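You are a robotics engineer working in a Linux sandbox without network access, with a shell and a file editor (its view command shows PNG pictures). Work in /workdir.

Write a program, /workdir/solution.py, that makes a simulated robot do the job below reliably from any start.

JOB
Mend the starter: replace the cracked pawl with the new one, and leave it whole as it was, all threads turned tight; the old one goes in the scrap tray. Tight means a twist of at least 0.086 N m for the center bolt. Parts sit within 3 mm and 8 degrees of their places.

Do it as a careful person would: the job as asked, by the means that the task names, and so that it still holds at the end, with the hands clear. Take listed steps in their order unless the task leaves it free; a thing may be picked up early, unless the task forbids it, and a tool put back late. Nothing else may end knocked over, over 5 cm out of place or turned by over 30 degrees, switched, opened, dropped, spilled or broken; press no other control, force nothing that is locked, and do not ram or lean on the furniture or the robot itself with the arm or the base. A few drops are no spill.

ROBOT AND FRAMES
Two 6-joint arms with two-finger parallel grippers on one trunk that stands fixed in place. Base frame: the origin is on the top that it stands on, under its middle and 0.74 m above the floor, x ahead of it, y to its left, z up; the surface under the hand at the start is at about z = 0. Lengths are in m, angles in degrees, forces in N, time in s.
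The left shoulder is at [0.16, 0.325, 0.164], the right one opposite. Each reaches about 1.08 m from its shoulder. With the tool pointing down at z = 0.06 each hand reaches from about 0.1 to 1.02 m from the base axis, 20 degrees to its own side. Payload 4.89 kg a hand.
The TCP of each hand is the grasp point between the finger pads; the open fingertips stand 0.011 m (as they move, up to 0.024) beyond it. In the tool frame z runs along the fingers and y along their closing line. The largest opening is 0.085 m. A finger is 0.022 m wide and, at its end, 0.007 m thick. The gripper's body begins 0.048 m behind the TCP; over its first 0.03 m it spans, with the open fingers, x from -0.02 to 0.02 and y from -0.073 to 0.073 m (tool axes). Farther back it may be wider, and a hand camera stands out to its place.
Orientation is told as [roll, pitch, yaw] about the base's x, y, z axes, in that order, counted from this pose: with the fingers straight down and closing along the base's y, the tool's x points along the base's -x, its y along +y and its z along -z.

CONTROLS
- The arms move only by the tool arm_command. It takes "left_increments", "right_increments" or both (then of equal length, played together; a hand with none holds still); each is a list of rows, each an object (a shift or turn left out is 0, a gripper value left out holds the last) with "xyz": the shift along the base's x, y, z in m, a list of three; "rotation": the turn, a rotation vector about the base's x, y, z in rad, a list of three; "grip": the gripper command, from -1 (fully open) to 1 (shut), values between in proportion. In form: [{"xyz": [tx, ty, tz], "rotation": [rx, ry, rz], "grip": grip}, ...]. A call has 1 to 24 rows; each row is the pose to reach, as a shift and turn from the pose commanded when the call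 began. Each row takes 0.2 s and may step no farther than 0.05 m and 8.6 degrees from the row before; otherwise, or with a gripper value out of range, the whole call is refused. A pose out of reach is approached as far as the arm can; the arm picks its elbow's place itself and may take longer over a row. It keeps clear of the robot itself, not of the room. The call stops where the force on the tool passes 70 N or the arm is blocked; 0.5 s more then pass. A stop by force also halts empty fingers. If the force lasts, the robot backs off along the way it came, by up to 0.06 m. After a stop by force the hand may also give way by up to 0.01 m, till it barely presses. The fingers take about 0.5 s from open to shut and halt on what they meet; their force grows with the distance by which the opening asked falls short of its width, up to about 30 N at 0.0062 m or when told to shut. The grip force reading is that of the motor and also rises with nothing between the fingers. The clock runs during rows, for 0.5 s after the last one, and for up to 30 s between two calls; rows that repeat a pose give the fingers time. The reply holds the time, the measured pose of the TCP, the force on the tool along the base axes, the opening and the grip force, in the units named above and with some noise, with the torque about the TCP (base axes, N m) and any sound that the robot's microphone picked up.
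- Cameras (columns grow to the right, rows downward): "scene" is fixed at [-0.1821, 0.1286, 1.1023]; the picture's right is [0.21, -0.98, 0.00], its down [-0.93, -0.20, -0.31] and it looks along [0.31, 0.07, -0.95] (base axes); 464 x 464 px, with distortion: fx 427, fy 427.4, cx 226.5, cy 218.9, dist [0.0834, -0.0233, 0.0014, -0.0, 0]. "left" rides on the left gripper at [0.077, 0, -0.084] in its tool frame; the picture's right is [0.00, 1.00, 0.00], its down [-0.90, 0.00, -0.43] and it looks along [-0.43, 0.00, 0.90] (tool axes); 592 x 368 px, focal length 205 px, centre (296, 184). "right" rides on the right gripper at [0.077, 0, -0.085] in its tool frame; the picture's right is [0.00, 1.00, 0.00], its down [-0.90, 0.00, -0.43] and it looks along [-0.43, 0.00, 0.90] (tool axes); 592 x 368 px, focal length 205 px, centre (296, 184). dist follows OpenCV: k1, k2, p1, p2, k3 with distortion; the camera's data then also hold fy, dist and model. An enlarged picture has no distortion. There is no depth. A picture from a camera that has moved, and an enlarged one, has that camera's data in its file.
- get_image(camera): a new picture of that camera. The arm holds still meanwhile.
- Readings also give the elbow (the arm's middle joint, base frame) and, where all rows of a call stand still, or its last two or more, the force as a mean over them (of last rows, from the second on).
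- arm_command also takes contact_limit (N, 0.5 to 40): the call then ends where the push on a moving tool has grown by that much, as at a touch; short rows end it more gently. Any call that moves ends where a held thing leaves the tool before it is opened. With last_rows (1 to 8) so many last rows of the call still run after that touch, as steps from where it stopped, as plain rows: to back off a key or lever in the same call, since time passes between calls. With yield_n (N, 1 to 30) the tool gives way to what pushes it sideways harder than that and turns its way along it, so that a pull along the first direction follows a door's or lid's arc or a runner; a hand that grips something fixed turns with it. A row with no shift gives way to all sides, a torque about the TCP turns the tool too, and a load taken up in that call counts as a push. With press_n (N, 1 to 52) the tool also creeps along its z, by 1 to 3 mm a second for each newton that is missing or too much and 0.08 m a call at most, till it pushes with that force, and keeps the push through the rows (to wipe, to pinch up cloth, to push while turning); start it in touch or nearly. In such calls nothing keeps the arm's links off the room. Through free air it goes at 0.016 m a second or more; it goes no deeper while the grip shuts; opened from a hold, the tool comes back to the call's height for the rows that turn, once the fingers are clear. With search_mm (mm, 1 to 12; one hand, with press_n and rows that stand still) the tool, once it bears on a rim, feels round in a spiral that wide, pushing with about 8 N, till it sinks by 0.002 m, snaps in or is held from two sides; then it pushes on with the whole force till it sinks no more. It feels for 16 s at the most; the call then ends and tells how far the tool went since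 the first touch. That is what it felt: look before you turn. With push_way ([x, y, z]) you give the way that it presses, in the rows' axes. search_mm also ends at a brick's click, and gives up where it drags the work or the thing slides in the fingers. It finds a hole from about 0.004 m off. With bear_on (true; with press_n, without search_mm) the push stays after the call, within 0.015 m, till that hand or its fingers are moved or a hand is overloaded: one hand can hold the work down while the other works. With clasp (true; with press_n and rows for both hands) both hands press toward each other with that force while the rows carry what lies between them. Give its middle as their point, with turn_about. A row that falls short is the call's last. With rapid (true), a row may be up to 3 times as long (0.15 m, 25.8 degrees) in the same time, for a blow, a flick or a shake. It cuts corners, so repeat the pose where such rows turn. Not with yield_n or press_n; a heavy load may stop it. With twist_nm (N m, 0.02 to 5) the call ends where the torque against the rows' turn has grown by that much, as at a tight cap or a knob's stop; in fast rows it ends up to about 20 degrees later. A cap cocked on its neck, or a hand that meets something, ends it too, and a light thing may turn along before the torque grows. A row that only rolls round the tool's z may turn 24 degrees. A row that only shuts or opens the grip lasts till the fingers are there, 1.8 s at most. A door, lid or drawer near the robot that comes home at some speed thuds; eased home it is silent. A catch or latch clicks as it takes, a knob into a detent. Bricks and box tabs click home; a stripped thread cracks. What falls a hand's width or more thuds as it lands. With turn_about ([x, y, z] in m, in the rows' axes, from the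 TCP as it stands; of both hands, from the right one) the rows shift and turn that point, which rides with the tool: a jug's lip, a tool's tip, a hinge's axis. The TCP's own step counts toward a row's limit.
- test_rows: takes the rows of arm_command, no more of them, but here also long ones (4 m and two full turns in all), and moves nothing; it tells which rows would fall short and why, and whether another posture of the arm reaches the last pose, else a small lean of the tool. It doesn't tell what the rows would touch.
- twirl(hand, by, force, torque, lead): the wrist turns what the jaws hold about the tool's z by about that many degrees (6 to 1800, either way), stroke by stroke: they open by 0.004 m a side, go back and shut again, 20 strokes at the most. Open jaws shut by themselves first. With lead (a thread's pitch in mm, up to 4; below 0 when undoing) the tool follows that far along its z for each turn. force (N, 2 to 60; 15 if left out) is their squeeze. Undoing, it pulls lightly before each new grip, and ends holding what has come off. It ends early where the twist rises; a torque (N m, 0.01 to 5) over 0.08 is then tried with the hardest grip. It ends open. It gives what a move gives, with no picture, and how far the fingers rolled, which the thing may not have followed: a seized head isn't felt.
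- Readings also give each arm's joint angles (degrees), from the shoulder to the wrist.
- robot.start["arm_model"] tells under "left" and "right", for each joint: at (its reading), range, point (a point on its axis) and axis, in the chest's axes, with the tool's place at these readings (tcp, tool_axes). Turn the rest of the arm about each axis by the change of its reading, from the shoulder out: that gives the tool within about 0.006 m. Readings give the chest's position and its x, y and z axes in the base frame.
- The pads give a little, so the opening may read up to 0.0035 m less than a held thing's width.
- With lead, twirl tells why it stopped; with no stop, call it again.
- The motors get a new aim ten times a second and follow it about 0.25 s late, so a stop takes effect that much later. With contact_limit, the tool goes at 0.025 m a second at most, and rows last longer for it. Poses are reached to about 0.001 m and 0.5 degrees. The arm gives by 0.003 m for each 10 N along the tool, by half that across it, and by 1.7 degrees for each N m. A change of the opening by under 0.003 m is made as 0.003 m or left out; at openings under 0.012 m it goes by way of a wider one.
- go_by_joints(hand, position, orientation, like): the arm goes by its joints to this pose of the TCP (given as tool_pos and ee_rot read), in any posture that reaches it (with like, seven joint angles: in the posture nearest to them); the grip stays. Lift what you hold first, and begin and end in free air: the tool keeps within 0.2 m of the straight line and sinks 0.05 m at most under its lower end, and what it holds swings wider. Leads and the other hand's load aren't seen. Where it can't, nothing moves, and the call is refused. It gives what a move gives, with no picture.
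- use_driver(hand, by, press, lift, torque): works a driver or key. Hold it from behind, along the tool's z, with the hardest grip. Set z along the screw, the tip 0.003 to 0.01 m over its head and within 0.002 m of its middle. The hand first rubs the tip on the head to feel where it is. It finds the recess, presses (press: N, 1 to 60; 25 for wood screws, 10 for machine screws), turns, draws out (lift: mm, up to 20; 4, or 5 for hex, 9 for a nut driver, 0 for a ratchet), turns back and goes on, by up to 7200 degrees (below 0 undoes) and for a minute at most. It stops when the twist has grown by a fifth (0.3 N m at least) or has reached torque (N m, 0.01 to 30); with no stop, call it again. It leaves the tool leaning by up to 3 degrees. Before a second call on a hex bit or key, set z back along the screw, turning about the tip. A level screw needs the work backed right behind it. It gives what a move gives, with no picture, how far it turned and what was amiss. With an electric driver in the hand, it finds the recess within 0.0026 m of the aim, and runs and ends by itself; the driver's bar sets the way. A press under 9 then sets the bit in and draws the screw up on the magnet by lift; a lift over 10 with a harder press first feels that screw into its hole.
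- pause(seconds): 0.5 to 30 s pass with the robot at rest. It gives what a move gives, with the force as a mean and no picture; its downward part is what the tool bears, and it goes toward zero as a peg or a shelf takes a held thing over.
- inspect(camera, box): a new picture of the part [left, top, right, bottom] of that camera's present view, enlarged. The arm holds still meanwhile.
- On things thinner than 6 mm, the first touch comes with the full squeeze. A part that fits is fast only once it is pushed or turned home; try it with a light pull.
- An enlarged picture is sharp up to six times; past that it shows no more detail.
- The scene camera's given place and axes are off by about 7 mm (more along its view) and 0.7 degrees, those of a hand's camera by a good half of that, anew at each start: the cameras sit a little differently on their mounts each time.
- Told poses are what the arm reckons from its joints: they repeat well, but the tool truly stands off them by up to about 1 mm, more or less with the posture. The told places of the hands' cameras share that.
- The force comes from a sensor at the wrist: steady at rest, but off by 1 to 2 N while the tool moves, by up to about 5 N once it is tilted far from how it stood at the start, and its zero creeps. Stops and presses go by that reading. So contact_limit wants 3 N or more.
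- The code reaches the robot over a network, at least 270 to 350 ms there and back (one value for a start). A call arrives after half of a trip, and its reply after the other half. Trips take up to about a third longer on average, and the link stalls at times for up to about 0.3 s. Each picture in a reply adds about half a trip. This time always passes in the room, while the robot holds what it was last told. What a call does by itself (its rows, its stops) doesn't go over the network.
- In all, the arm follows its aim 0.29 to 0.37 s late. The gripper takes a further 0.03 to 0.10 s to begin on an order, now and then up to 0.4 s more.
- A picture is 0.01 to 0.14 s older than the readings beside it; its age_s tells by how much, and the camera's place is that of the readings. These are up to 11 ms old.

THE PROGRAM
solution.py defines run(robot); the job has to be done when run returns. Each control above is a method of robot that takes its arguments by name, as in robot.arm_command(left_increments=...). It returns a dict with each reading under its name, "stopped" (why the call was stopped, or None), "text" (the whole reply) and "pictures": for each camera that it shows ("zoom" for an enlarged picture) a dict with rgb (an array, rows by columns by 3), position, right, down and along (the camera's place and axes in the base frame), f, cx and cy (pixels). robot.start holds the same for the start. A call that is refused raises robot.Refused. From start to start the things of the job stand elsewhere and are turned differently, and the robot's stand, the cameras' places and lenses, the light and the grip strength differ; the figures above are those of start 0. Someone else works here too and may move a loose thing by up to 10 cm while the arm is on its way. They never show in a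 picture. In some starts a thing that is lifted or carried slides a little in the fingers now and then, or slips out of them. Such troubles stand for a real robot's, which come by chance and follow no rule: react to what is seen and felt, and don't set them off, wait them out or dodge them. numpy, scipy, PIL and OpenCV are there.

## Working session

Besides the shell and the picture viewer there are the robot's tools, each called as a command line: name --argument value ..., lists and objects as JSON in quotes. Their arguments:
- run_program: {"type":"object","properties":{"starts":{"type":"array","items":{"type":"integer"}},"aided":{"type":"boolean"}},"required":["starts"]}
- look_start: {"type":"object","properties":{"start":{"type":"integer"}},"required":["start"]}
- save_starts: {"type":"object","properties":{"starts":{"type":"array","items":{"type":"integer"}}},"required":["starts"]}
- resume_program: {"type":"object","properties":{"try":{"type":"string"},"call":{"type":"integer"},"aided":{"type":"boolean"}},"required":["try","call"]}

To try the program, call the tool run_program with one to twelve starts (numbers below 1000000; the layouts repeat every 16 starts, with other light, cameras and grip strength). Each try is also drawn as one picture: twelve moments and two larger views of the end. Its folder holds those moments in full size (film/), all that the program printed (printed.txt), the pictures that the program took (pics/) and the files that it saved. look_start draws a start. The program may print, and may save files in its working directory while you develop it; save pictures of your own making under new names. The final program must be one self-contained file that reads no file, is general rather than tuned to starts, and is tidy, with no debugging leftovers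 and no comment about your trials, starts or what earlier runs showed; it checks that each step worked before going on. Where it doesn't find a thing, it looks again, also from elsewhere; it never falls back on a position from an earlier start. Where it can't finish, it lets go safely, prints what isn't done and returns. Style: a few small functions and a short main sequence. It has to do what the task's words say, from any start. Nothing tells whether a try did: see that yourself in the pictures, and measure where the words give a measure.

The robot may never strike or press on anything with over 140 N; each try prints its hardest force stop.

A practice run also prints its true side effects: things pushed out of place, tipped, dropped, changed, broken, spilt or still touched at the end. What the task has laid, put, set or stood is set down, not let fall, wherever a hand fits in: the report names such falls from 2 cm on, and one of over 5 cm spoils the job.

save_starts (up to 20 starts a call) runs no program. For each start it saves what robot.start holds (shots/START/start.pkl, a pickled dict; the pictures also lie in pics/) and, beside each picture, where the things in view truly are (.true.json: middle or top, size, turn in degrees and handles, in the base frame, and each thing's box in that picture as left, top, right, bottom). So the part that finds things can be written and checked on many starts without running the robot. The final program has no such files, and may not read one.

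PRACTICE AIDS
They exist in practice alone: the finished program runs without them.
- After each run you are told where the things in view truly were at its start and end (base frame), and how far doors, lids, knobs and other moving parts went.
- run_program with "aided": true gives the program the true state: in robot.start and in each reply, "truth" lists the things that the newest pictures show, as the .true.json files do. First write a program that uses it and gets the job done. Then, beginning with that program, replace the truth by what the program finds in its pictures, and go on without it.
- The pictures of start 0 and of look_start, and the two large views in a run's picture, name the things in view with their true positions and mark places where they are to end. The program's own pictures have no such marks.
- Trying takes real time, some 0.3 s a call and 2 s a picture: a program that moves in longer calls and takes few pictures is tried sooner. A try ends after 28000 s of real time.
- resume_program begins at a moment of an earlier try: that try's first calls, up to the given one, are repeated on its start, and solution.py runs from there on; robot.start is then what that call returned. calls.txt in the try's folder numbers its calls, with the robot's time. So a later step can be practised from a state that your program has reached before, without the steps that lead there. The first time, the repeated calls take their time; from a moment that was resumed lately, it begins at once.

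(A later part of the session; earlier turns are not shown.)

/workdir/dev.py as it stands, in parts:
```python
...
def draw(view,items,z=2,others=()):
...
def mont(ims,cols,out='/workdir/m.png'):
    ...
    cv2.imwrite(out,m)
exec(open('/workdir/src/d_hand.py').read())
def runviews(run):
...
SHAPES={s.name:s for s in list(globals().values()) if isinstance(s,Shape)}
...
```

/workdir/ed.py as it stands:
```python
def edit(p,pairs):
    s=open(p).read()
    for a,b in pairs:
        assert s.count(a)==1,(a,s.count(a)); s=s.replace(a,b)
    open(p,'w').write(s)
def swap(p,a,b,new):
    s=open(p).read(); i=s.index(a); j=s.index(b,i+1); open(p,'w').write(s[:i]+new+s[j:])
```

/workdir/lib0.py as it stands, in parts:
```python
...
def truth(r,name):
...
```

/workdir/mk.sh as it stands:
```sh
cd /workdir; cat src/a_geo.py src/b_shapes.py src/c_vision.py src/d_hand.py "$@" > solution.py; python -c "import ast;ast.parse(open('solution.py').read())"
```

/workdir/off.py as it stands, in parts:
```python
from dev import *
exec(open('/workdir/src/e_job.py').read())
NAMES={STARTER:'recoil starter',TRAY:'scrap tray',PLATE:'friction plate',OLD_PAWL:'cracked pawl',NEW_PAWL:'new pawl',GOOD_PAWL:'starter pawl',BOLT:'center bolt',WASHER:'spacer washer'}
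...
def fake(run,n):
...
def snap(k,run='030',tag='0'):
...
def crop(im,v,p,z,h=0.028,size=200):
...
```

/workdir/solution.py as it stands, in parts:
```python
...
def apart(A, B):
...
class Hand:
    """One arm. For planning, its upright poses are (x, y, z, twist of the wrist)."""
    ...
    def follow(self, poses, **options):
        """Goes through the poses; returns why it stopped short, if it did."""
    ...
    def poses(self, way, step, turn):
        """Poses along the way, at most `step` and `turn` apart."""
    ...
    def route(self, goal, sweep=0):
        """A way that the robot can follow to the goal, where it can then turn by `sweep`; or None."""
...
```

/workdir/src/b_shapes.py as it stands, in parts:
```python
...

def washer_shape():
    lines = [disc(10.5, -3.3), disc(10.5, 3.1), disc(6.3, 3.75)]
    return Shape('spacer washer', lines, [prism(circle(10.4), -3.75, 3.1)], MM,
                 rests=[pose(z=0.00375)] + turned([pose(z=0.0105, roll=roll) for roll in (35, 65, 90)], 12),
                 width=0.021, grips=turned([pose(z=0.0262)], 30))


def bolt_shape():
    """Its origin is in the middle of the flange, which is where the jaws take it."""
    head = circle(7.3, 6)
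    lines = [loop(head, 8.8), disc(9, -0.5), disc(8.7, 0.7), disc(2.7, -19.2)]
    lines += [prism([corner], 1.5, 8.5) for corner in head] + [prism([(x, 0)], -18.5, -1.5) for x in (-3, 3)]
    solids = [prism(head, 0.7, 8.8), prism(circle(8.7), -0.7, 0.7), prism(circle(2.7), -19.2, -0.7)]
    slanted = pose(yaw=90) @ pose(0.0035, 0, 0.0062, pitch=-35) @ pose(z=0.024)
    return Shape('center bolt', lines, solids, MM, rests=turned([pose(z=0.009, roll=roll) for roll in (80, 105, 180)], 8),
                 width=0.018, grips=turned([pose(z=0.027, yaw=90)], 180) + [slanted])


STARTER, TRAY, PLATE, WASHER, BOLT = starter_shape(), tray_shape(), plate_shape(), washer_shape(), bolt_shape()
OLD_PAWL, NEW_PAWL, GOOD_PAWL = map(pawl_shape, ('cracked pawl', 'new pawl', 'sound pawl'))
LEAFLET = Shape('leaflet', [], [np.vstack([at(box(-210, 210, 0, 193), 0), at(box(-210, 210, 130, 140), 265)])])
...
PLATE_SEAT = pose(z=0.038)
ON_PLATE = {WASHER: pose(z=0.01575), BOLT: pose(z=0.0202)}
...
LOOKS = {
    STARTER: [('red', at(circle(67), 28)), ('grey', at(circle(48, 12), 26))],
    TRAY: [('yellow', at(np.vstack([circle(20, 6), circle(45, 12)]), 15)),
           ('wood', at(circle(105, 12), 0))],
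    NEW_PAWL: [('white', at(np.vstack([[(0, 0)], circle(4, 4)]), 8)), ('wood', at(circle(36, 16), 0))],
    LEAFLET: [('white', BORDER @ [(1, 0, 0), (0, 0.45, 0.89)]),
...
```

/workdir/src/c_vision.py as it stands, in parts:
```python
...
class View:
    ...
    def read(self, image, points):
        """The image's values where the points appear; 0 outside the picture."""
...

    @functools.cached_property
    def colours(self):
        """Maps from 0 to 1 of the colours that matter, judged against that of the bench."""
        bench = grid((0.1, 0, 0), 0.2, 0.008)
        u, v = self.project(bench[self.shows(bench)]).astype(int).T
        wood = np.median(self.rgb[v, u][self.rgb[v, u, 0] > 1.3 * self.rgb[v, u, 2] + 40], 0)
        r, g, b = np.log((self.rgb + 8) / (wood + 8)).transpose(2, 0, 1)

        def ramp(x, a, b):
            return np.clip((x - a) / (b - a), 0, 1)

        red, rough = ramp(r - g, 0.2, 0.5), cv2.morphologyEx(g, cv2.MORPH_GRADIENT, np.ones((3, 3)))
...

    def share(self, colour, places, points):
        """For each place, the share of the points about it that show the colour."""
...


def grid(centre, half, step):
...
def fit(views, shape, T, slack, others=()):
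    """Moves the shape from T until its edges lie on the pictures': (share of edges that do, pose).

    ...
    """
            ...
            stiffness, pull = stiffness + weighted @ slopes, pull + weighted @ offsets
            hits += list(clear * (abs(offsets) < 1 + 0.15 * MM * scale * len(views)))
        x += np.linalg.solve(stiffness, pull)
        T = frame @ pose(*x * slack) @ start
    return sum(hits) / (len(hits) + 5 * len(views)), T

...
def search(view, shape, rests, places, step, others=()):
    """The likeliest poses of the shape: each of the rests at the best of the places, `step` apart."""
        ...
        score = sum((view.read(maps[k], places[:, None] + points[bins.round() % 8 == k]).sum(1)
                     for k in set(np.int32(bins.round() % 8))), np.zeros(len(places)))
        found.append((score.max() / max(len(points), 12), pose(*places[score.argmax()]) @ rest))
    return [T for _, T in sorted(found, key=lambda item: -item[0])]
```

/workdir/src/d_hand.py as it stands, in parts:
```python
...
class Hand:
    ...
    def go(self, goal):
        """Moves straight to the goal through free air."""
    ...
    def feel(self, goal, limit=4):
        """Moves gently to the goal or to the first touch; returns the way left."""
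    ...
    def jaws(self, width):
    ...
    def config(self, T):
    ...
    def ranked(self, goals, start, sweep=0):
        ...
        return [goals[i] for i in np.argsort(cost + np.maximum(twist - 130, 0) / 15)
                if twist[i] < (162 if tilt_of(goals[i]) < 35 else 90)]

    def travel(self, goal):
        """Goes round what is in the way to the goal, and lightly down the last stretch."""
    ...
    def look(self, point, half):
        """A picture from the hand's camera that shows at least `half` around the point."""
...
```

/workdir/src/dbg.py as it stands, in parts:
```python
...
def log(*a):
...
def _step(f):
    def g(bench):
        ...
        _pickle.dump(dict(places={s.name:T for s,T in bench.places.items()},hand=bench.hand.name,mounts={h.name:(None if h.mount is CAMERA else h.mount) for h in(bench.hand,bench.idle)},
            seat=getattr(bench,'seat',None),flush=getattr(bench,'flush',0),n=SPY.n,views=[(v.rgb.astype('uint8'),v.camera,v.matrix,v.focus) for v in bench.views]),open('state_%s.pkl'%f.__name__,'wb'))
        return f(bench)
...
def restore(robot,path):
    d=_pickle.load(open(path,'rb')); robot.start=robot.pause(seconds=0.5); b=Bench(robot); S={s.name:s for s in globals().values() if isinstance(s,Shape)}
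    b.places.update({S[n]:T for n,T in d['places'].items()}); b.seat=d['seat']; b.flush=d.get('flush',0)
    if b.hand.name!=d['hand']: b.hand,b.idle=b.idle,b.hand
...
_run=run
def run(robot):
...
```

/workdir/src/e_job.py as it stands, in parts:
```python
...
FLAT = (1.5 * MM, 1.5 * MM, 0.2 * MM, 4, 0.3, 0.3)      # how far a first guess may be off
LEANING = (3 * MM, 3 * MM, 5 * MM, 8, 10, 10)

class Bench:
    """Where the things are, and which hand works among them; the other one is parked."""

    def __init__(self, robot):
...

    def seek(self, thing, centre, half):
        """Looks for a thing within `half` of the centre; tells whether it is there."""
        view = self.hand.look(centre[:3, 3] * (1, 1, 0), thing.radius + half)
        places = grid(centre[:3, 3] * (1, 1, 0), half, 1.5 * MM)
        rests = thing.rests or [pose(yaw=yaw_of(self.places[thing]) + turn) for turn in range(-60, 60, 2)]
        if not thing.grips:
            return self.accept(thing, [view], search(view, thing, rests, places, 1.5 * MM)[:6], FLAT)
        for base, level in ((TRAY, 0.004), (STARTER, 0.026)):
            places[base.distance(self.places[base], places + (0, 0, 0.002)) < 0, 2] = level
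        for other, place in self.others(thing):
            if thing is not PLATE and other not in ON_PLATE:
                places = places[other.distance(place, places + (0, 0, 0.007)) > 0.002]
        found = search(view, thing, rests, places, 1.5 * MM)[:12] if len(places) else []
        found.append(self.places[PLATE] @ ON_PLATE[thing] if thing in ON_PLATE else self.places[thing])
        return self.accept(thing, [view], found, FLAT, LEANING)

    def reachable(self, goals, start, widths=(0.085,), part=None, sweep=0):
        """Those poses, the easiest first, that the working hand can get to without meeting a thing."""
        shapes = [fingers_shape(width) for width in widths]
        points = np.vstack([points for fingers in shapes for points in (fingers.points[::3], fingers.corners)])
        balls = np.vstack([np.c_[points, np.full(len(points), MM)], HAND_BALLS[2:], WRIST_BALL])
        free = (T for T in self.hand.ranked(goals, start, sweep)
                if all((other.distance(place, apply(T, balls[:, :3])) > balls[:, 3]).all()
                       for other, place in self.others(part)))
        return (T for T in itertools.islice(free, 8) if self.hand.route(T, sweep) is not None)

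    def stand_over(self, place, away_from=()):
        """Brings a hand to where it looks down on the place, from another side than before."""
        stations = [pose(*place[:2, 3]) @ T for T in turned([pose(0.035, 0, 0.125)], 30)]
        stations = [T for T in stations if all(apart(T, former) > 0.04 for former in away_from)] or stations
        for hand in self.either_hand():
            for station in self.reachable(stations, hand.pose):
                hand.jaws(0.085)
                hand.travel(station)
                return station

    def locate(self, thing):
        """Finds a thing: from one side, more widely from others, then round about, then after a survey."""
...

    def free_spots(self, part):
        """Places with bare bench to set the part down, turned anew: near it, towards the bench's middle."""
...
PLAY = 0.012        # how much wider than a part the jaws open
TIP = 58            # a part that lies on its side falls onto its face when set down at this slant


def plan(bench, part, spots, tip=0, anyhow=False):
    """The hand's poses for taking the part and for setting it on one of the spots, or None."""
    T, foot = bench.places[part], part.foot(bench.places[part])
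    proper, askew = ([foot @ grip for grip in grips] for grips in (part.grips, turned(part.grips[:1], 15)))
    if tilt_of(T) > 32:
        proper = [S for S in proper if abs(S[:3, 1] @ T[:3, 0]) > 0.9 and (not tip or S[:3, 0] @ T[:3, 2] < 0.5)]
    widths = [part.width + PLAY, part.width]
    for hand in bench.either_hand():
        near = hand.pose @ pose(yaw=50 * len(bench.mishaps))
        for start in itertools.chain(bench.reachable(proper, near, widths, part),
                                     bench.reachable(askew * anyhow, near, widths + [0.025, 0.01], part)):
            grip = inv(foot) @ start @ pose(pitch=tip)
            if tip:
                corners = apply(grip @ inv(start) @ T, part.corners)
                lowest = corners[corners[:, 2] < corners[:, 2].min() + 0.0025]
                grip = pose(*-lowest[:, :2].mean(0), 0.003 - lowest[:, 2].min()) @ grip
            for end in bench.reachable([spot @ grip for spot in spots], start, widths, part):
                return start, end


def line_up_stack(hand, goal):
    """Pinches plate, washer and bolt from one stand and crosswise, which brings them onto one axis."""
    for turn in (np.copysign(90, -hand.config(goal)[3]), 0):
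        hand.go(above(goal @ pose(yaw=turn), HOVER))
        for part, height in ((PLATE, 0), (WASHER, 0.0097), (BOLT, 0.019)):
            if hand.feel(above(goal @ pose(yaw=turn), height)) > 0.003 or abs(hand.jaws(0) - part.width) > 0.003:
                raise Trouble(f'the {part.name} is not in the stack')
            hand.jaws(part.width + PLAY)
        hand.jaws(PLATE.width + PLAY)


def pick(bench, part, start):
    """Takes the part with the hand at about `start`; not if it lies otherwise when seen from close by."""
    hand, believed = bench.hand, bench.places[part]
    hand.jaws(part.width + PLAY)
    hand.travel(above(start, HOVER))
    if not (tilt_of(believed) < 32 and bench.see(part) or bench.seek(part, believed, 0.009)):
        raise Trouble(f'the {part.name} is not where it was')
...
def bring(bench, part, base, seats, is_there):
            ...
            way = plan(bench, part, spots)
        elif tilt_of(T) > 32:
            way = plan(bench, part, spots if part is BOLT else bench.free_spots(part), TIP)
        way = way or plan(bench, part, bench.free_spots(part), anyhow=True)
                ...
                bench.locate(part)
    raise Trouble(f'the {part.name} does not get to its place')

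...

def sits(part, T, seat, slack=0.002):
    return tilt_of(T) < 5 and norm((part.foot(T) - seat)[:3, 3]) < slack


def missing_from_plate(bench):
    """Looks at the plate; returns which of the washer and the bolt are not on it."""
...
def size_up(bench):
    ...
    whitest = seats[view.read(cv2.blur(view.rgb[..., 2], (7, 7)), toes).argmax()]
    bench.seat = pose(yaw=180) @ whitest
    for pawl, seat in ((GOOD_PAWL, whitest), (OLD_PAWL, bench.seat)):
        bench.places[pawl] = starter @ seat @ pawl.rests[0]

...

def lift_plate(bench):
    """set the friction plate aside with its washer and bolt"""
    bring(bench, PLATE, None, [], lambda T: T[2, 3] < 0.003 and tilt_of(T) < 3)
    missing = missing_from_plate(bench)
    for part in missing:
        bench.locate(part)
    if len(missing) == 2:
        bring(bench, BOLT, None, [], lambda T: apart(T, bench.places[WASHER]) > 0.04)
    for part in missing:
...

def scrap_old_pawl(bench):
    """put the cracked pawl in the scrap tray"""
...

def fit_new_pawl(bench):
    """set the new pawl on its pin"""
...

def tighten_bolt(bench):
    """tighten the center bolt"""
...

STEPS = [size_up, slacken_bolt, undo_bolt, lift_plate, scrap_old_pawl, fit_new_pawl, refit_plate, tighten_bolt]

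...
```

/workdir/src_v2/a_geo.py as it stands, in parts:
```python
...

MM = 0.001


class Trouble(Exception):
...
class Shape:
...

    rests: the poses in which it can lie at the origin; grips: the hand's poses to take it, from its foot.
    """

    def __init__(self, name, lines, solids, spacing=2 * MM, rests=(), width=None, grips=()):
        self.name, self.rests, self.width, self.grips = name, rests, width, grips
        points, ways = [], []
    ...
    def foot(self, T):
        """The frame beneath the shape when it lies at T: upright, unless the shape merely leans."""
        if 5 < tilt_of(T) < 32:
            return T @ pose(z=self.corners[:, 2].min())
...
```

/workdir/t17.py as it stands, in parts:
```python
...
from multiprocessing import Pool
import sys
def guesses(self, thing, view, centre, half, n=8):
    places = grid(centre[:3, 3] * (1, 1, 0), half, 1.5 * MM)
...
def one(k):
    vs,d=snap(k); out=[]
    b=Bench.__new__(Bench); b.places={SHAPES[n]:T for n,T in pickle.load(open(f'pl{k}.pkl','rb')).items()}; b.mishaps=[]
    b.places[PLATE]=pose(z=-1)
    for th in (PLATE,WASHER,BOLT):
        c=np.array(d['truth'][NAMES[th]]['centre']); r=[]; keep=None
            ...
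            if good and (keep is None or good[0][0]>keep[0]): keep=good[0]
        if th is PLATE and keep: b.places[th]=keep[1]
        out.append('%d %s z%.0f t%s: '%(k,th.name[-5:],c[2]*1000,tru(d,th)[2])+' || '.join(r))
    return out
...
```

```bash
cd /workdir && python - <<'E'
from ed import *
edit('src/a_geo.py',[("""    rests: the poses in which it can lie at the origin; grips: the hand's poses to take it, from its foot.
""","""    rests: the poses in which it can lie at the origin; grips: the hand's poses to take it, from its foot;
    steel: points at which it looks grey from any side.
"""),("rests=(), width=None, grips=()):\n        self.name, self.rests, self.width, self.grips = name, rests, width, grips","rests=(), width=None, grips=(), steel=None):\n        self.name, self.rests, self.width, self.grips, self.steel = name, rests, width, grips, steel")])
edit('src/b_shapes.py',[("width=0.021, grips=turned([pose(z=0.0262)], 30))","width=0.021, grips=turned([pose(z=0.0262)], 30), steel=at(circle(8.4, 8), 0))"),
(" + [slanted])"," + [slanted],\n                 steel=np.vstack([at(circle(1, 2), z) for z in (-4, -8, -12, -16)]))")])
edit('src/c_vision.py',[("""    def share(self""","""    @functools.cached_property
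    def greyness(self):
        return np.clip((0.48 - np.log((self.rgb[..., 0] + 8) / (self.rgb[..., 2] + 8))) / 0.18, 0, 1)

    def steely(self, shape, T, shifts):
        \"\"\"From 0 to 1, how well the colour suits the shape at T, for each of the shifts.\"\"\"
        if shape.steel is None:
            return 1
        return np.minimum(self.read(self.greyness, shifts[:, None] + apply(T, shape.steel)).mean(1) / 0.6, 1)

    def share(self"""),
("            hits += list(clear * (abs(offsets) < 1 + 0.15 * MM * scale * len(views)))\n",
 "            clear *= view.steely(shape, T, np.zeros((1, 3)))\n            hits += list(clear * (abs(offsets) < 1 + 0.15 * MM * scale * len(views)))\n"),
("""np.zeros(len(places)))
""","""np.zeros(len(places))) * view.steely(shape, rest, places)
""")])
E
sed -i 's/for th in (PLATE,WASHER,BOLT):/for th in (PLATE,WASHER,BOLT):/; s/if th is PLATE and keep: b.places\[th\]=keep\[1\]/if keep and keep[0]>0.8: b.places[th]=keep[1]/; s/^        out.append(/        if th is not PLATE: out.append(/' t17.py; time python t17.py
```

```text
33 asher z34 t180: +++ true 0.95 z34 t11 false 0.00 z66 t55 6s || +++ true 0.93 z34 t4 false 0.73 z38 t102 21s
33  bolt z10 t105: +++ true 0.88 z8 t101 false 0.51 z2 t176 8s || +++ true  false 0.73 z33 t89 29s
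48 asher z47 t12: +++ true 0.48 z48 t10 false 0.73 z30 t98 5s || +++ true 0.71 z50 t5 false 0.75 z28 t90 21s
48  bolt z48 t12: +++ true 0.93 z53 t12 false 0.70 z17 t171 7s || +++ true 0.96 z53 t11 false 0.80 z38 t177 29s
50 asher z4 t0: +++ true 0.93 z4 t5 false 0.01 z56 t4 6s || +++ true 0.95 z3 t12 false 0.53 z29 t86 21s
50  bolt z10 t105: +++ true 0.82 z8 t105 false 0.83 z1 t176 8s || +++ true  false 0.87 z2 t177 29s
51 asher z10 t135: +++ true 0.95 z10 t45 false 0.00 z18 t36 6s || +++ true 0.94 z10 t43 false 0.81 z1 t71 21s
51  bolt z10 t104: +++ true 0.89 z10 t176 false 0.00 z19 t19 8s || +++ true 0.89 z11 t174 false 0.00 z16 t24 29s
52 asher z50 t10: +++ true 0.84 z51 t11 false 0.73 z33 t102 5s || +++ true 0.85 z52 t9 false 0.72 z32 t76 21s
52  bolt z50 t10: +++ true 0.82 z54 t10 false 0.69 z37 t172 7s || +++ true 0.92 z58 t7 false 0.77 z25 t90 27s
53 asher z15 t0: +++ true 0.94 z15 t3 false 0.72 z13 t90 6s || +++ true 0.94 z14 t7 false 0.72 z7 t20 22s
53  bolt z14 t180: +++ true 0.96 z9 t179 false 0.07 z19 t13 8s || +++ true 0.96 z9 t179 false 0.07 z17 t16 28s
55 asher z4 t180: +++ true 0.96 z3 t5 false 0.00 z50 t23 6s || +++ true 0.96 z2 t6 false 0.05 z50 t39 20s
55  bolt z10 t105: +++ true 0.92 z8 t108 false 0.50 z5 t175 8s || +++ true  false 0.72 z-0 t171 29s
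56 asher z4 t180: +++ true 0.95 z3 t7 false 0.03 z25 t11 6s || +++ true 0.93 z3 t5 false 0.07 z31 t16 22s
56  bolt z14 t180: +++ true 0.95 z8 t179 false 0.12 z20 t8 9s || +++ true 0.93 z7 t177 false 0.64 z4 t171 29s
57 asher z15 t0: +++ true 0.89 z15 t6 false 0.77 z32 t89 6s || +++ true 0.88 z15 t2 false 0.78 z26 t106 21s
57  bolt z15 t0: +++ true 0.83 z24 t8 false 0.70 z8 t82 8s || +++ true 0.86 z19 t20 false 0.81 z11 t68 28s
59 asher z45 t0: +++ true 0.66 z52 t7 false 0.77 z35 t73 5s || +++ true 0.73 z54 t8 false 0.85 z32 t73 20s
59  bolt z45 t0: +++ true 0.97 z49 t2 false 0.00 z9 t180 7s || +++ true 0.94 z50 t3 false 0.77 z19 t54 28s
61 asher z4 t180: -+- true 0.92 z1 t11 false 0.58 z2 t69 6s || +++ true 0.96 z0 t12 false 0.00 z12 t6 21s
61  bolt z10 t105: -+- true 0.72 z4 t178 false 0.59 z10 t165 8s || +++ true  false 0.82 z3 t173 30s
62 asher z39 t60: +++ true 0.86 z38 t35 false 0.83 z9 t87 6s || +++ true 0.74 z38 t18 false 0.87 z27 t94 20s
62  bolt z10 t105: +++ true 0.92 z7 t108 false 0.82 z5 t176 9s || +++ true  false 0.84 z38 t176 29s
real	7m8.359s
user	14m1.187s
sys	0m4.259s
```

```bash
cd /workdir && python - <<'E'
from ed import *
edit('src/b_shapes.py',[("rests=turned([pose(z=0.009, roll=roll) for roll in (80, 105, 180)], 8),","rests=rests,"),
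("    return Shape('center bolt'","    rests = turned([pose(z=0.009, roll=roll) for roll in (80, 105)], 10) + turned([pose(z=0.009, roll=180)], 120)\n    return Shape('center bolt'")])
E
cat > t20.py <<'E'
from off import *
from multiprocessing import Pool
exec(open('t17.py').read().split('import sys\n')[1].split('def one')[0])
def one(k):
    vs,d=snap(k); out=[]; ims=[]
    b=Bench.__new__(Bench); b.places={SHAPES[n]:T for n,T in pickle.load(open(f'pl{k}.pkl','rb')).items()}; b.mishaps=[]
    th=BOLT; c=np.array(d['truth'][NAMES[th]]['centre']); r=[]
    for views in (vs[::2],vs[1::2]):
        found=sum((guesses(b,th,v,pose(*c[:2]),0.05,6) for v in views),[])
        fits=sorted((fit(views,th,T,LEANING,b.others(th)) for T in found),key=lambda a:-a[0])
        for sel in ([f for f in fits if tilt_of(f[1])<140],[f for f in fits if tilt_of(f[1])>=140]):
            if not sel: ims.append(np.zeros((180,180,3),np.uint8)); continue
            s,T=sel[0]; v=views[1]; z=3 if v.half<0.1 else 8
            im=crop(draw(v,[(th,T)],z),v,T[:3,3],z,0.026,180); cv2.putText(im,'%d %.2f t%.0f z%.0f'%(k,s,tilt_of(T),T[2,3]*1000),(2,12),0,0.45,(255,255,0),1); ims.append(im)
    return ims
with Pool(2) as p: mont(sum(p.map(one,[33,50,51,53,55,56,61,62]),[]),8)
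E
time python t20.py
```

```text
real	0m36.029s
user	1m10.126s
sys	0m0.617s
```

View /workdir/m.png

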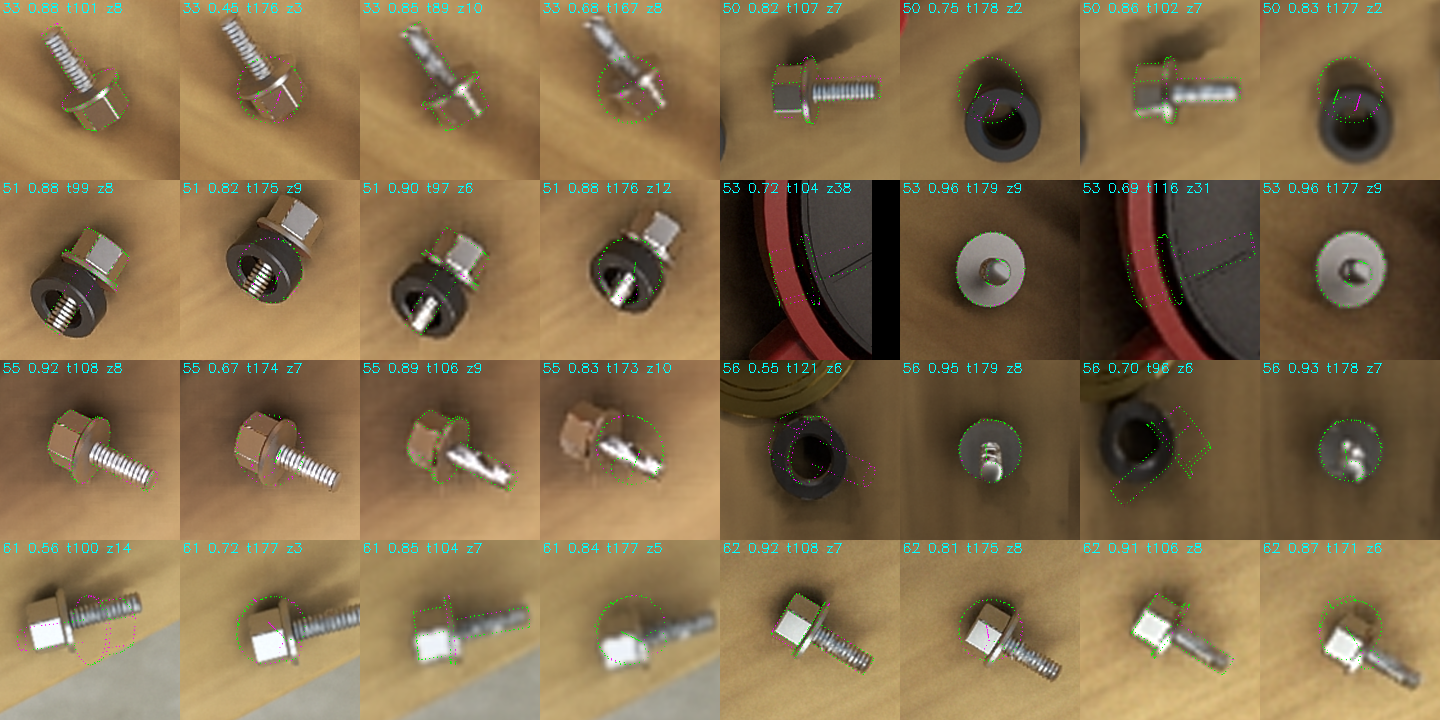

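```bash
cd /workdir && python - <<'E'
from ed import *
edit('src/a_geo.py',[("MM = 0.001\n","MM = 0.001\nLEAN = 40           # tilted by more degrees than this, a part has tumbled\n"),("if 5 < tilt_of(T) < 32:","if 5 < tilt_of(T) < LEAN:")])
swap('src/b_shapes.py','def washer_shape','STARTER, TRAY, PLATE','''def washer_shape():
    lines = [disc(10.5, -3.3), disc(10.5, 3.1), disc(6.3, 3.75)]
    return Shape('spacer washer', lines, [prism(circle(10.4), -3.75, 3.1)], MM,
                 rests=[pose(z=0.00375)] + turned([pose(z=0.0105, roll=roll) for roll in (40, 65, 90)], 20),
                 width=0.021, grips=turned([pose(z=0.0262)], 30), steel=at(circle(8.4, 8), 0))


def bolt_shape():
    """Its origin is in the middle of the flange, which is where the jaws take it."""
    head = circle(7.3, 6)
    lines = [loop(head, 8.8), disc(9, -0.5), disc(8.7, 0.7), disc(2.6, -19.2)]
    lines += [prism([corner], 1.5, 8.5) for corner in head] + [prism([(x, 0)], -18.5, -1.5) for x in (-2.7, 2.7)]
    solids = [prism(head, 0.7, 8.8), prism(circle(8.7), -0.7, 0.7), prism(circle(2.5), -19.2, -0.7)]
    lying, on_head = [pose(z=0.009, roll=roll) for roll in (80, 105)], [pose(z=0.009, roll=180)]
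    return Shape('center bolt', lines, solids, MM, rests=turned(lying, 10) + turned(on_head, 120),
                 width=0.018, grips=turned([pose(z=0.027)], 30),
                 steel=np.vstack([at(circle(1, 2), z) for z in (-4, -8, -12, -16)]))


''')
edit('src/d_hand.py',[("tilt_of(goals[i]) < 35 else","tilt_of(goals[i]) < LEAN else")])
swap('src/e_job.py','    def seek(self','    def reachable','''    def guesses(self, thing, view, centre, half):
        """The likeliest poses of a thing within `half` of the centre, going by one picture."""
        places = grid(centre[:3, 3] * (1, 1, 0), half, 1.5 * MM)
        rests = thing.rests or [pose(yaw=yaw_of(self.places[thing]) + turn) for turn in range(-60, 60, 2)]
        if thing.grips:
            for base, level in ((TRAY, 0.004), (STARTER, 0.026)):
                places[base.distance(self.places[base], places + (0, 0, 0.002)) < 0, 2] = level
            for other, place in self.others(thing):
                if thing is not PLATE and other not in ON_PLATE:
                    places = places[other.distance(place, places + (0, 0, 0.007)) > 0.002]
        return search(view, thing, rests, places, 1.5 * MM)[:8] if len(places) else []

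''')
swap('src/e_job.py','    def locate(self','    def free_spots','''    def seek(self, thing, centre, half):
        """Looks for a thing within `half` of the centre: from three sides, unless it is large and lies flat."""
        stations, views, found = [], [], [self.places[thing]]
        if thing in ON_PLATE:
            found = [self.places[PLATE] @ ON_PLATE[thing] @ pose(yaw=yaw) for yaw in range(0, 60, 10)]
        while len(views) < 3 and self.stand_over(centre, stations):
            stations.append(self.hand.pose)
            views.append(self.hand.look(centre[:3, 3] * (1, 1, 0), thing.radius + half))
            likely = self.guesses(thing, views[-1], centre, half)
            found += likely
            if likely and thing not in ON_PLATE and self.accept(thing, views[-1:], likely, FLAT):
                if lies_flat(thing, self.places[thing]):
                    return True
        return len(views) > 1 and self.accept(thing, views, found, FLAT, LEANING)

    def locate(self, thing):
        """Finds a thing: near where it should be, more widely, round about, and all again after a survey."""
        if thing in self.load(STARTER):
            self.locate(STARTER)
            if self.see(thing):
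                return self.places[thing]
        for _ in range(2):
            believed, ring = self.places[thing], [] if thing in (STARTER, TRAY) else circle(0.17, 6)
            for shift, half in [((0, 0), 0.05), ((0, 0), 0.11)] + [(xy, 0.1) for xy in ring]:
                if self.seek(thing, pose(*shift) @ believed, half):
                    if half < 0.1 or self.seek(thing, self.places[thing], 0.02):
                        return self.places[thing]
            self.places[thing] = believed
            self.survey([thing] if thing in LOOKS else [])
        raise Trouble(f'the {thing.name} is not to be found')

''')
edit('src/e_job.py',[("""                hand.travel(station)
                return station
""","""                hand.travel(station)
                return True
        return False
"""),('"""Brings a hand to where it looks down on the place, from another side than before."""','"""Brings a hand to where it looks down on the place from a new side; tells whether one gets there."""'),
("def stand_over(self, place, away_from=())","def stand_over(self, place, away_from)"),
("""

class Bench:""","""

def lies_flat(thing, T):
    return tilt_of(T) < 3 and thing.foot(T)[2, 3] < 0.003


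def sits(part, T, seat):
    return tilt_of(T) < 5 and norm((part.foot(T) - seat)[:3, 3]) < 0.002


class Bench:"""),
("""def sits(part, T, seat, slack=0.002):
    return tilt_of(T) < 5 and norm((part.foot(T) - seat)[:3, 3]) < slack


""","")])
swap('src/e_job.py','TIP = 58','def aim','''TIP = 58            # a part that lies on its side falls onto its face when set down at this slant
SLANTED = pose(yaw=90) @ pose(0.0035, 0, 0.0062, pitch=-35) @ pose(z=0.024)     # a grip that rights a lying bolt


def plan(bench, part, spots, tip=False, anyhow=False):
    """The hand's poses for taking the part and for setting it on one of the spots, or None."""
    T, foot = bench.places[part], part.foot(bench.places[part])
    proper, askew = ([foot @ grip for grip in grips] for grips in (part.grips, turned(part.grips[:1], 15)))
    if part is BOLT and tip and tilt_of(T) < 140:
        proper = [foot @ SLANTED]
    elif tilt_of(T) > LEAN:
        proper = [S for S in proper if abs(S[:3, 1] @ T[:3, 2]) < 0.25 and (not tip or S[:3, 0] @ T[:3, 2] < 0.3)]
    widths = [part.width + PLAY, part.width]
    for hand in bench.either_hand():
        near = hand.pose @ pose(yaw=50 * len(bench.mishaps))
        for start in itertools.chain(bench.reachable(proper, near, widths, part),
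                                     bench.reachable(askew * anyhow, near, widths + [0.025, 0.01], part)):
            grip = inv(foot) @ start
            if tip:
                grip = upright(grip) @ pose(pitch=TIP)
                corners = apply(grip @ inv(start) @ T, part.corners)
                lowest = corners[corners[:, 2] < corners[:, 2].min() + 0.0025]
                grip = pose(*-lowest[:, :2].mean(0), 0.003 - lowest[:, 2].min()) @ grip
            for end in bench.reachable([spot @ grip for spot in spots], start, widths, part):
                return start, end


def line_up_stack(hand, goal):
    """Pinches plate, washer and bolt from one stand and crosswise, which brings them onto one axis."""
    for turn in (np.copysign(90, -hand.config(goal)[3]), 0):
        hand.go(above(goal @ pose(yaw=turn), HOVER))
        for part, height, width in ((PLATE, 0, 0.03), (WASHER, 0.0097, 0.021), (BOLT, 0.019, 0.0135)):
            if hand.feel(above(goal @ pose(yaw=turn), height)) > 0.003 or abs(hand.jaws(0) - width) > 0.003:
                raise Trouble(f'the {part.name} is not in the stack')
            hand.jaws(width + PLAY)
        hand.jaws(PLATE.width + PLAY)


def pick(bench, part, start):
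    """Takes the part with the hand at about `start`, after a close look unless it has tumbled."""
    hand, grip = bench.hand, inv(part.foot(bench.places[part])) @ start
    hand.jaws(part.width + PLAY)
    hand.travel(above(start, HOVER))
    if tilt_of(bench.places[part]) < 5 and not bench.see(part):
        raise Trouble(f'the {part.name} is not where it was')
    T = bench.places[part]
    goal, askew = part.foot(T) @ grip, not any(np.allclose(grip, proper, atol=0.01) for proper in part.grips)
    if part is PLATE and lies_flat(part, T) and len(bench.load(part)) == 2:
        line_up_stack(hand, goal)
    hand.go(above(goal, 0.014))
    if hand.feel(goal) > 0.003 or not (0.008 if askew else part.width - 0.003) < hand.jaws(0) < part.width + 0.003:
        raise Trouble(f'the {part.name} is not in the jaws')
    hand.held_width, bench.held = hand.width, (part, inv(goal) @ T)
    hand.feel(above(goal, HOVER), limit=12)


''')
swap('src/e_job.py','        elif tilt_of(T) > 32:\n            way = plan','    raise Trouble(f\'the {part.name} does not get to','''        elif tilt_of(T) > LEAN:
            way = plan(bench, part, spots if part is BOLT and tilt_of(T) < 140 else bench.free_spots(part), tip=True)
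        way = way or plan(bench, part, bench.free_spots(part), anyhow=True)
        if not way:
            raise Trouble(f'no hand can take the {part.name}')
        pick(bench, part, way[0])
        put(bench, way[1])
        if tilt_of(bench.places[part]) > 5 or not bench.see(part):
            bench.locate(part)
''')
swap('src/e_job.py','def lift_plate','def scrap_old','''def lift_plate(bench):
    """set the friction plate aside with its washer and bolt"""
    bring(bench, PLATE, None, [], lambda T: lies_flat(PLATE, T))
    for part in missing_from_plate(bench):
        bring(bench, part, PLATE, turned([pose(z=0.012)], 15), lambda T: part in bench.load(PLATE) and tilt_of(T) < 25)


''')
swap('src/e_job.py','def fit_new_pawl','def tighten_bolt','''def seat_pawls(bench):
    """set the new pawl on its pin"""
    for pawl, seat in bench.seats.items():
        bring(bench, pawl, STARTER, [seat], lambda T: sits(pawl, T, bench.places[STARTER] @ seat))


def refit_plate(bench):
    """put the friction plate, washer and bolt back"""
    if bench.mishaps:
        lift_plate(bench)
        seat_pawls(bench)
    bring(bench, PLATE, STARTER, turned([PLATE_SEAT], 30), lambda T: sits(PLATE, T, bench.places[STARTER] @ PLATE_SEAT))
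    if missing_from_plate(bench):
        raise Trouble('the stack came apart')


''')
edit('src/e_job.py',[("fit_new_pawl, refit","seat_pawls, refit"),
("""    bench.seat = pose(yaw=180) @ whitest
    for pawl, seat in ((GOOD_PAWL, whitest), (OLD_PAWL, bench.seat)):
""","""    bench.seats = {NEW_PAWL: pose(yaw=180) @ whitest, GOOD_PAWL: whitest}
    for pawl, seat in zip((OLD_PAWL, GOOD_PAWL), bench.seats.values()):
""")])
edit('src/dbg.py',[("seat=getattr(bench,'seat',None)","seat=getattr(bench,'seats',{}).get(NEW_PAWL)"),
("b.seat=d['seat'];","b.seats={NEW_PAWL:d['seat'],GOOD_PAWL:pose(yaw=180)@d['seat']};")])
E
cat > t21.py <<'E'
from off import *
import glob,re
from multiprocessing import Pool
def one(run):
    o={}
    for l in open(f'runs/{run}/log.txt'):
        m=re.search(r'best_fit v(\d+) (center bolt|spacer washer|friction plate|new pawl|cracked pawl) (\d\.\d\d)',l)
        if m and float(m[3])>0.75:
            b,v,d=fake(run,int(m[1])); th=SHAPES[m[2]]
            if BOLT in b.places: b.places[BOLT]=b.places[BOLT]@pose(z=-0.0118)
            if v.focus<600: continue
            b.see(th,v); o.setdefault(m[2][-5:],[]).append('%s>%.2f'%(m[3][2:],LAST[-1]))
    return run[4:]+' '+' | '.join(k+' '+' '.join(v).replace('0.','') for k,v in o.items())
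with Pool(2) as p:
    for o in p.imap(one,[r[5:] for r in sorted(glob.glob('runs/028_*')) if r[-2:] not in ('44',)]): print(o)
E
time python t21.py
```

```text
start33 plate 00>95 98>93 95>92 97>94 93>90 91>91 95>92 |  bolt 95>91 89>70 | asher 98>90 93>89 |  pawl 00>95 99>93 93>90 99>94 98>94 88>85 80>77
start34 plate 99>95 99>95 98>93 98>94 97>92 93>89 |  bolt 93>44 95>92 | asher 96>89 97>91 |  pawl 96>92 90>85 97>93 95>92 99>94 94>90 91>93
start35 plate 99>94 99>95 99>94 97>93 96>91 94>90 |  bolt 93>63 98>94 | asher 96>90 98>92 |  pawl 98>95 84>79 93>91 94>91 99>95 96>93 86>83
start37 plate 98>94 98>93 95>92 95>92 90>88 95>90 |  bolt 98>67 99>67 | asher 90>83 96>87 |  pawl 00>96 96>92 89>86 99>95 97>94 90>87 81>79
start38 plate 98>94 97>94 98>95 92>89 95>90 95>90 |  bolt 88>09 00>74 | asher 90>77 96>75 |  pawl 98>94 88>90 93>89 90>87 91>88 91>88 96>93
start40 plate 98>95 98>95 98>94 97>93 96>92 90>85 87>85 89>85 95>91 |  bolt 91>90 00>64 | asher 95>88 91>86 |  pawl 00>95 86>89 95>91 97>93 93>89 97>93 88>85
start41 plate 99>94 00>96 00>96 97>94 95>91 99>93 95>91 |  bolt 91>87 93>90 | asher 00>92 95>90 |  pawl 00>95 87>91 98>94 99>95 95>92 92>89 95>88
start42 plate 99>95 99>95 97>94 99>94 97>91 91>91 94>90 |  bolt 94>38 91>51 | asher 96>89 90>81 |  pawl 00>95 83>83 92>87 99>95 97>93 95>91 81>80
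start45 plate 98>95 99>95 95>90 |  bolt 95>36 | asher 89>83 |  pawl 00>96 92>88 90>86 88>84 99>95 99>95 99>95 99>95
start46 plate 99>95 99>95 98>94 99>95 95>92 |  bolt 89>58 98>96 | asher 99>92 97>89 |  pawl 97>92 91>87 92>88 95>91 97>93 93>89 82>78
start47 plate 97>94 99>94 98>93 00>96 99>94 99>94 96>92 |  bolt 91>75 00>96 | asher 96>91 95>89 |  pawl 92>86 96>90 92>90 97>93 98>94 96>92 92>89 98>93 85>82
real	0m17.342s
user	0m29.505s
sys	0m2.088s
```

```bash
cd /workdir && python - <<'E'
from ed import *
edit('src/c_vision.py',[("        if shape.steel is None:\n","        if shape.steel is None or tilt_of(T) < LEAN:\n"),
('"""From 0 to 1, how well the colour suits the shape at T, for each of the shifts."""','"""From 0 to 1, how well the colour suits a steel part that has tumbled to T, for each of the shifts."""'),
("return sum(hits) / (len(hits) + 5 * len(views)), T","return sum(hits) / (len(hits) + 5 * len(views) - 4), T")])
E
time python t21.py
```

```text
start33 plate 00>98 98>97 95>96 97>98 93>94 91>95 95>95 |  bolt 95>94 89>92 | asher 98>95 93>94 |  pawl 00>99 99>98 93>94 99>98 98>97 88>88 80>80
start34 plate 99>98 99>98 98>96 98>97 97>97 93>92 |  bolt 93>95 95>95 | asher 96>95 97>96 |  pawl 96>95 90>88 97>96 95>95 99>98 94>93 91>96
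start35 plate 99>97 99>98 99>97 97>96 96>96 94>93 |  bolt 93>91 98>97 | asher 96>95 98>97 |  pawl 98>98 84>82 93>94 94>94 99>98 96>97 86>86
start37 plate 98>97 98>96 95>95 95>95 90>92 95>93 |  bolt 98>97 99>98 | asher 90>88 96>91 |  pawl 00>99 96>96 89>89 99>98 97>97 90>90 81>82
start38 plate 98>97 97>97 98>98 92>92 95>94 95>93 |  bolt 88>88 00>99 | asher 90>90 96>94 |  pawl 98>97 88>94 93>92 90>90 91>90 91>91 96>96
start40 plate 98>98 98>98 98>97 97>96 96>96 90>89 87>89 89>89 95>94 |  bolt 91>93 00>98 | asher 95>93 91>91 |  pawl 00>99 86>93 95>94 97>96 93>92 97>96 88>88
start41 plate 99>97 00>99 00>99 97>97 95>94 99>97 95>94 |  bolt 91>90 93>93 | asher 00>98 95>95 |  pawl 00>99 87>95 98>97 99>98 95>95 92>92 95>91
start42 plate 99>98 99>98 97>98 99>97 97>95 91>95 94>93 |  bolt 94>92 91>91 | asher 96>95 90>89 |  pawl 00>99 83>86 92>91 99>98 97>96 95>94 81>83
start45 plate 98>98 99>98 95>93 |  bolt 95>92 | asher 89>88 |  pawl 00>99 92>91 90>89 88>88 99>98 99>98 99>98 99>98
start46 plate 99>98 99>98 98>97 99>98 95>95 |  bolt 89>95 98>98 | asher 99>97 97>94 |  pawl 97>96 91>91 92>91 95>94 97>96 93>92 82>80
start47 plate 97>97 99>98 98>97 00>99 99>99 99>98 96>95 |  bolt 91>89 00>99 | asher 96>97 95>94 |  pawl 92>89 96>93 92>93 97>96 98>97 96>95 92>92 98>96 85>85
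real	0m17.832s
user	0m30.153s
sys	0m1.:00s
```

```bash
cd /workdir && cat > e11.py <<'E'
import random
DROP=[None,0]
_travel=Hand.travel
def _t(h,goal):
    if DROP[0] is not None and h.held_width and abs(h.held_width-0.03)<0.002:
        S=h.places[STARTER]
        if (apart(goal,S)<0.02)==DROP[1]:
            f,DROP[0]=DROP[0],None
            way=h.route(goal); ps=h.poses(way[:-1],0.025,7.5)
            i=min(range(len(ps)),key=lambda i:abs(apart(ps[i],S)-f)+(ps[i][2,3]<0.09))
            h.follow(ps[:i+1]); d=1000*apart(h.pose,S)
            h.jaws(0.036); h.robot.pause(seconds=1); h.jaws(0); h.look(h.pose[:3,3],1)
            print('drop%d %.0f t%.0f'%(DROP[1],d,SPY.last['clock']),' '.join('%s z%.0f t%g'%(n.split()[-1][0],SPY.truth[n]['centre'][2]*1000,SPY.truth[n]['tilt']) for n in ('friction plate','spacer washer','center bolt')))
            raise Trouble('DROP')
    return _travel(h,goal)
Hand.travel=_t
def exp(robot):
    random.seed(int(robot.start['pictures']['scene']['rgb'].sum())+1)
    DROP[:]=random.uniform(0.0,0.13),random.random()<0.35
    _run(robot)
E
sh mk.sh src/e_job.py src/dbg.py e11.py && python -m pyflakes solution.py 2>/dev/null | head; awk 'length>120{print FILENAME": "FNR}' src/[a-e]_*.py
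```

```text
src/c_vision.py: 162
src/e_job.py: 404
```

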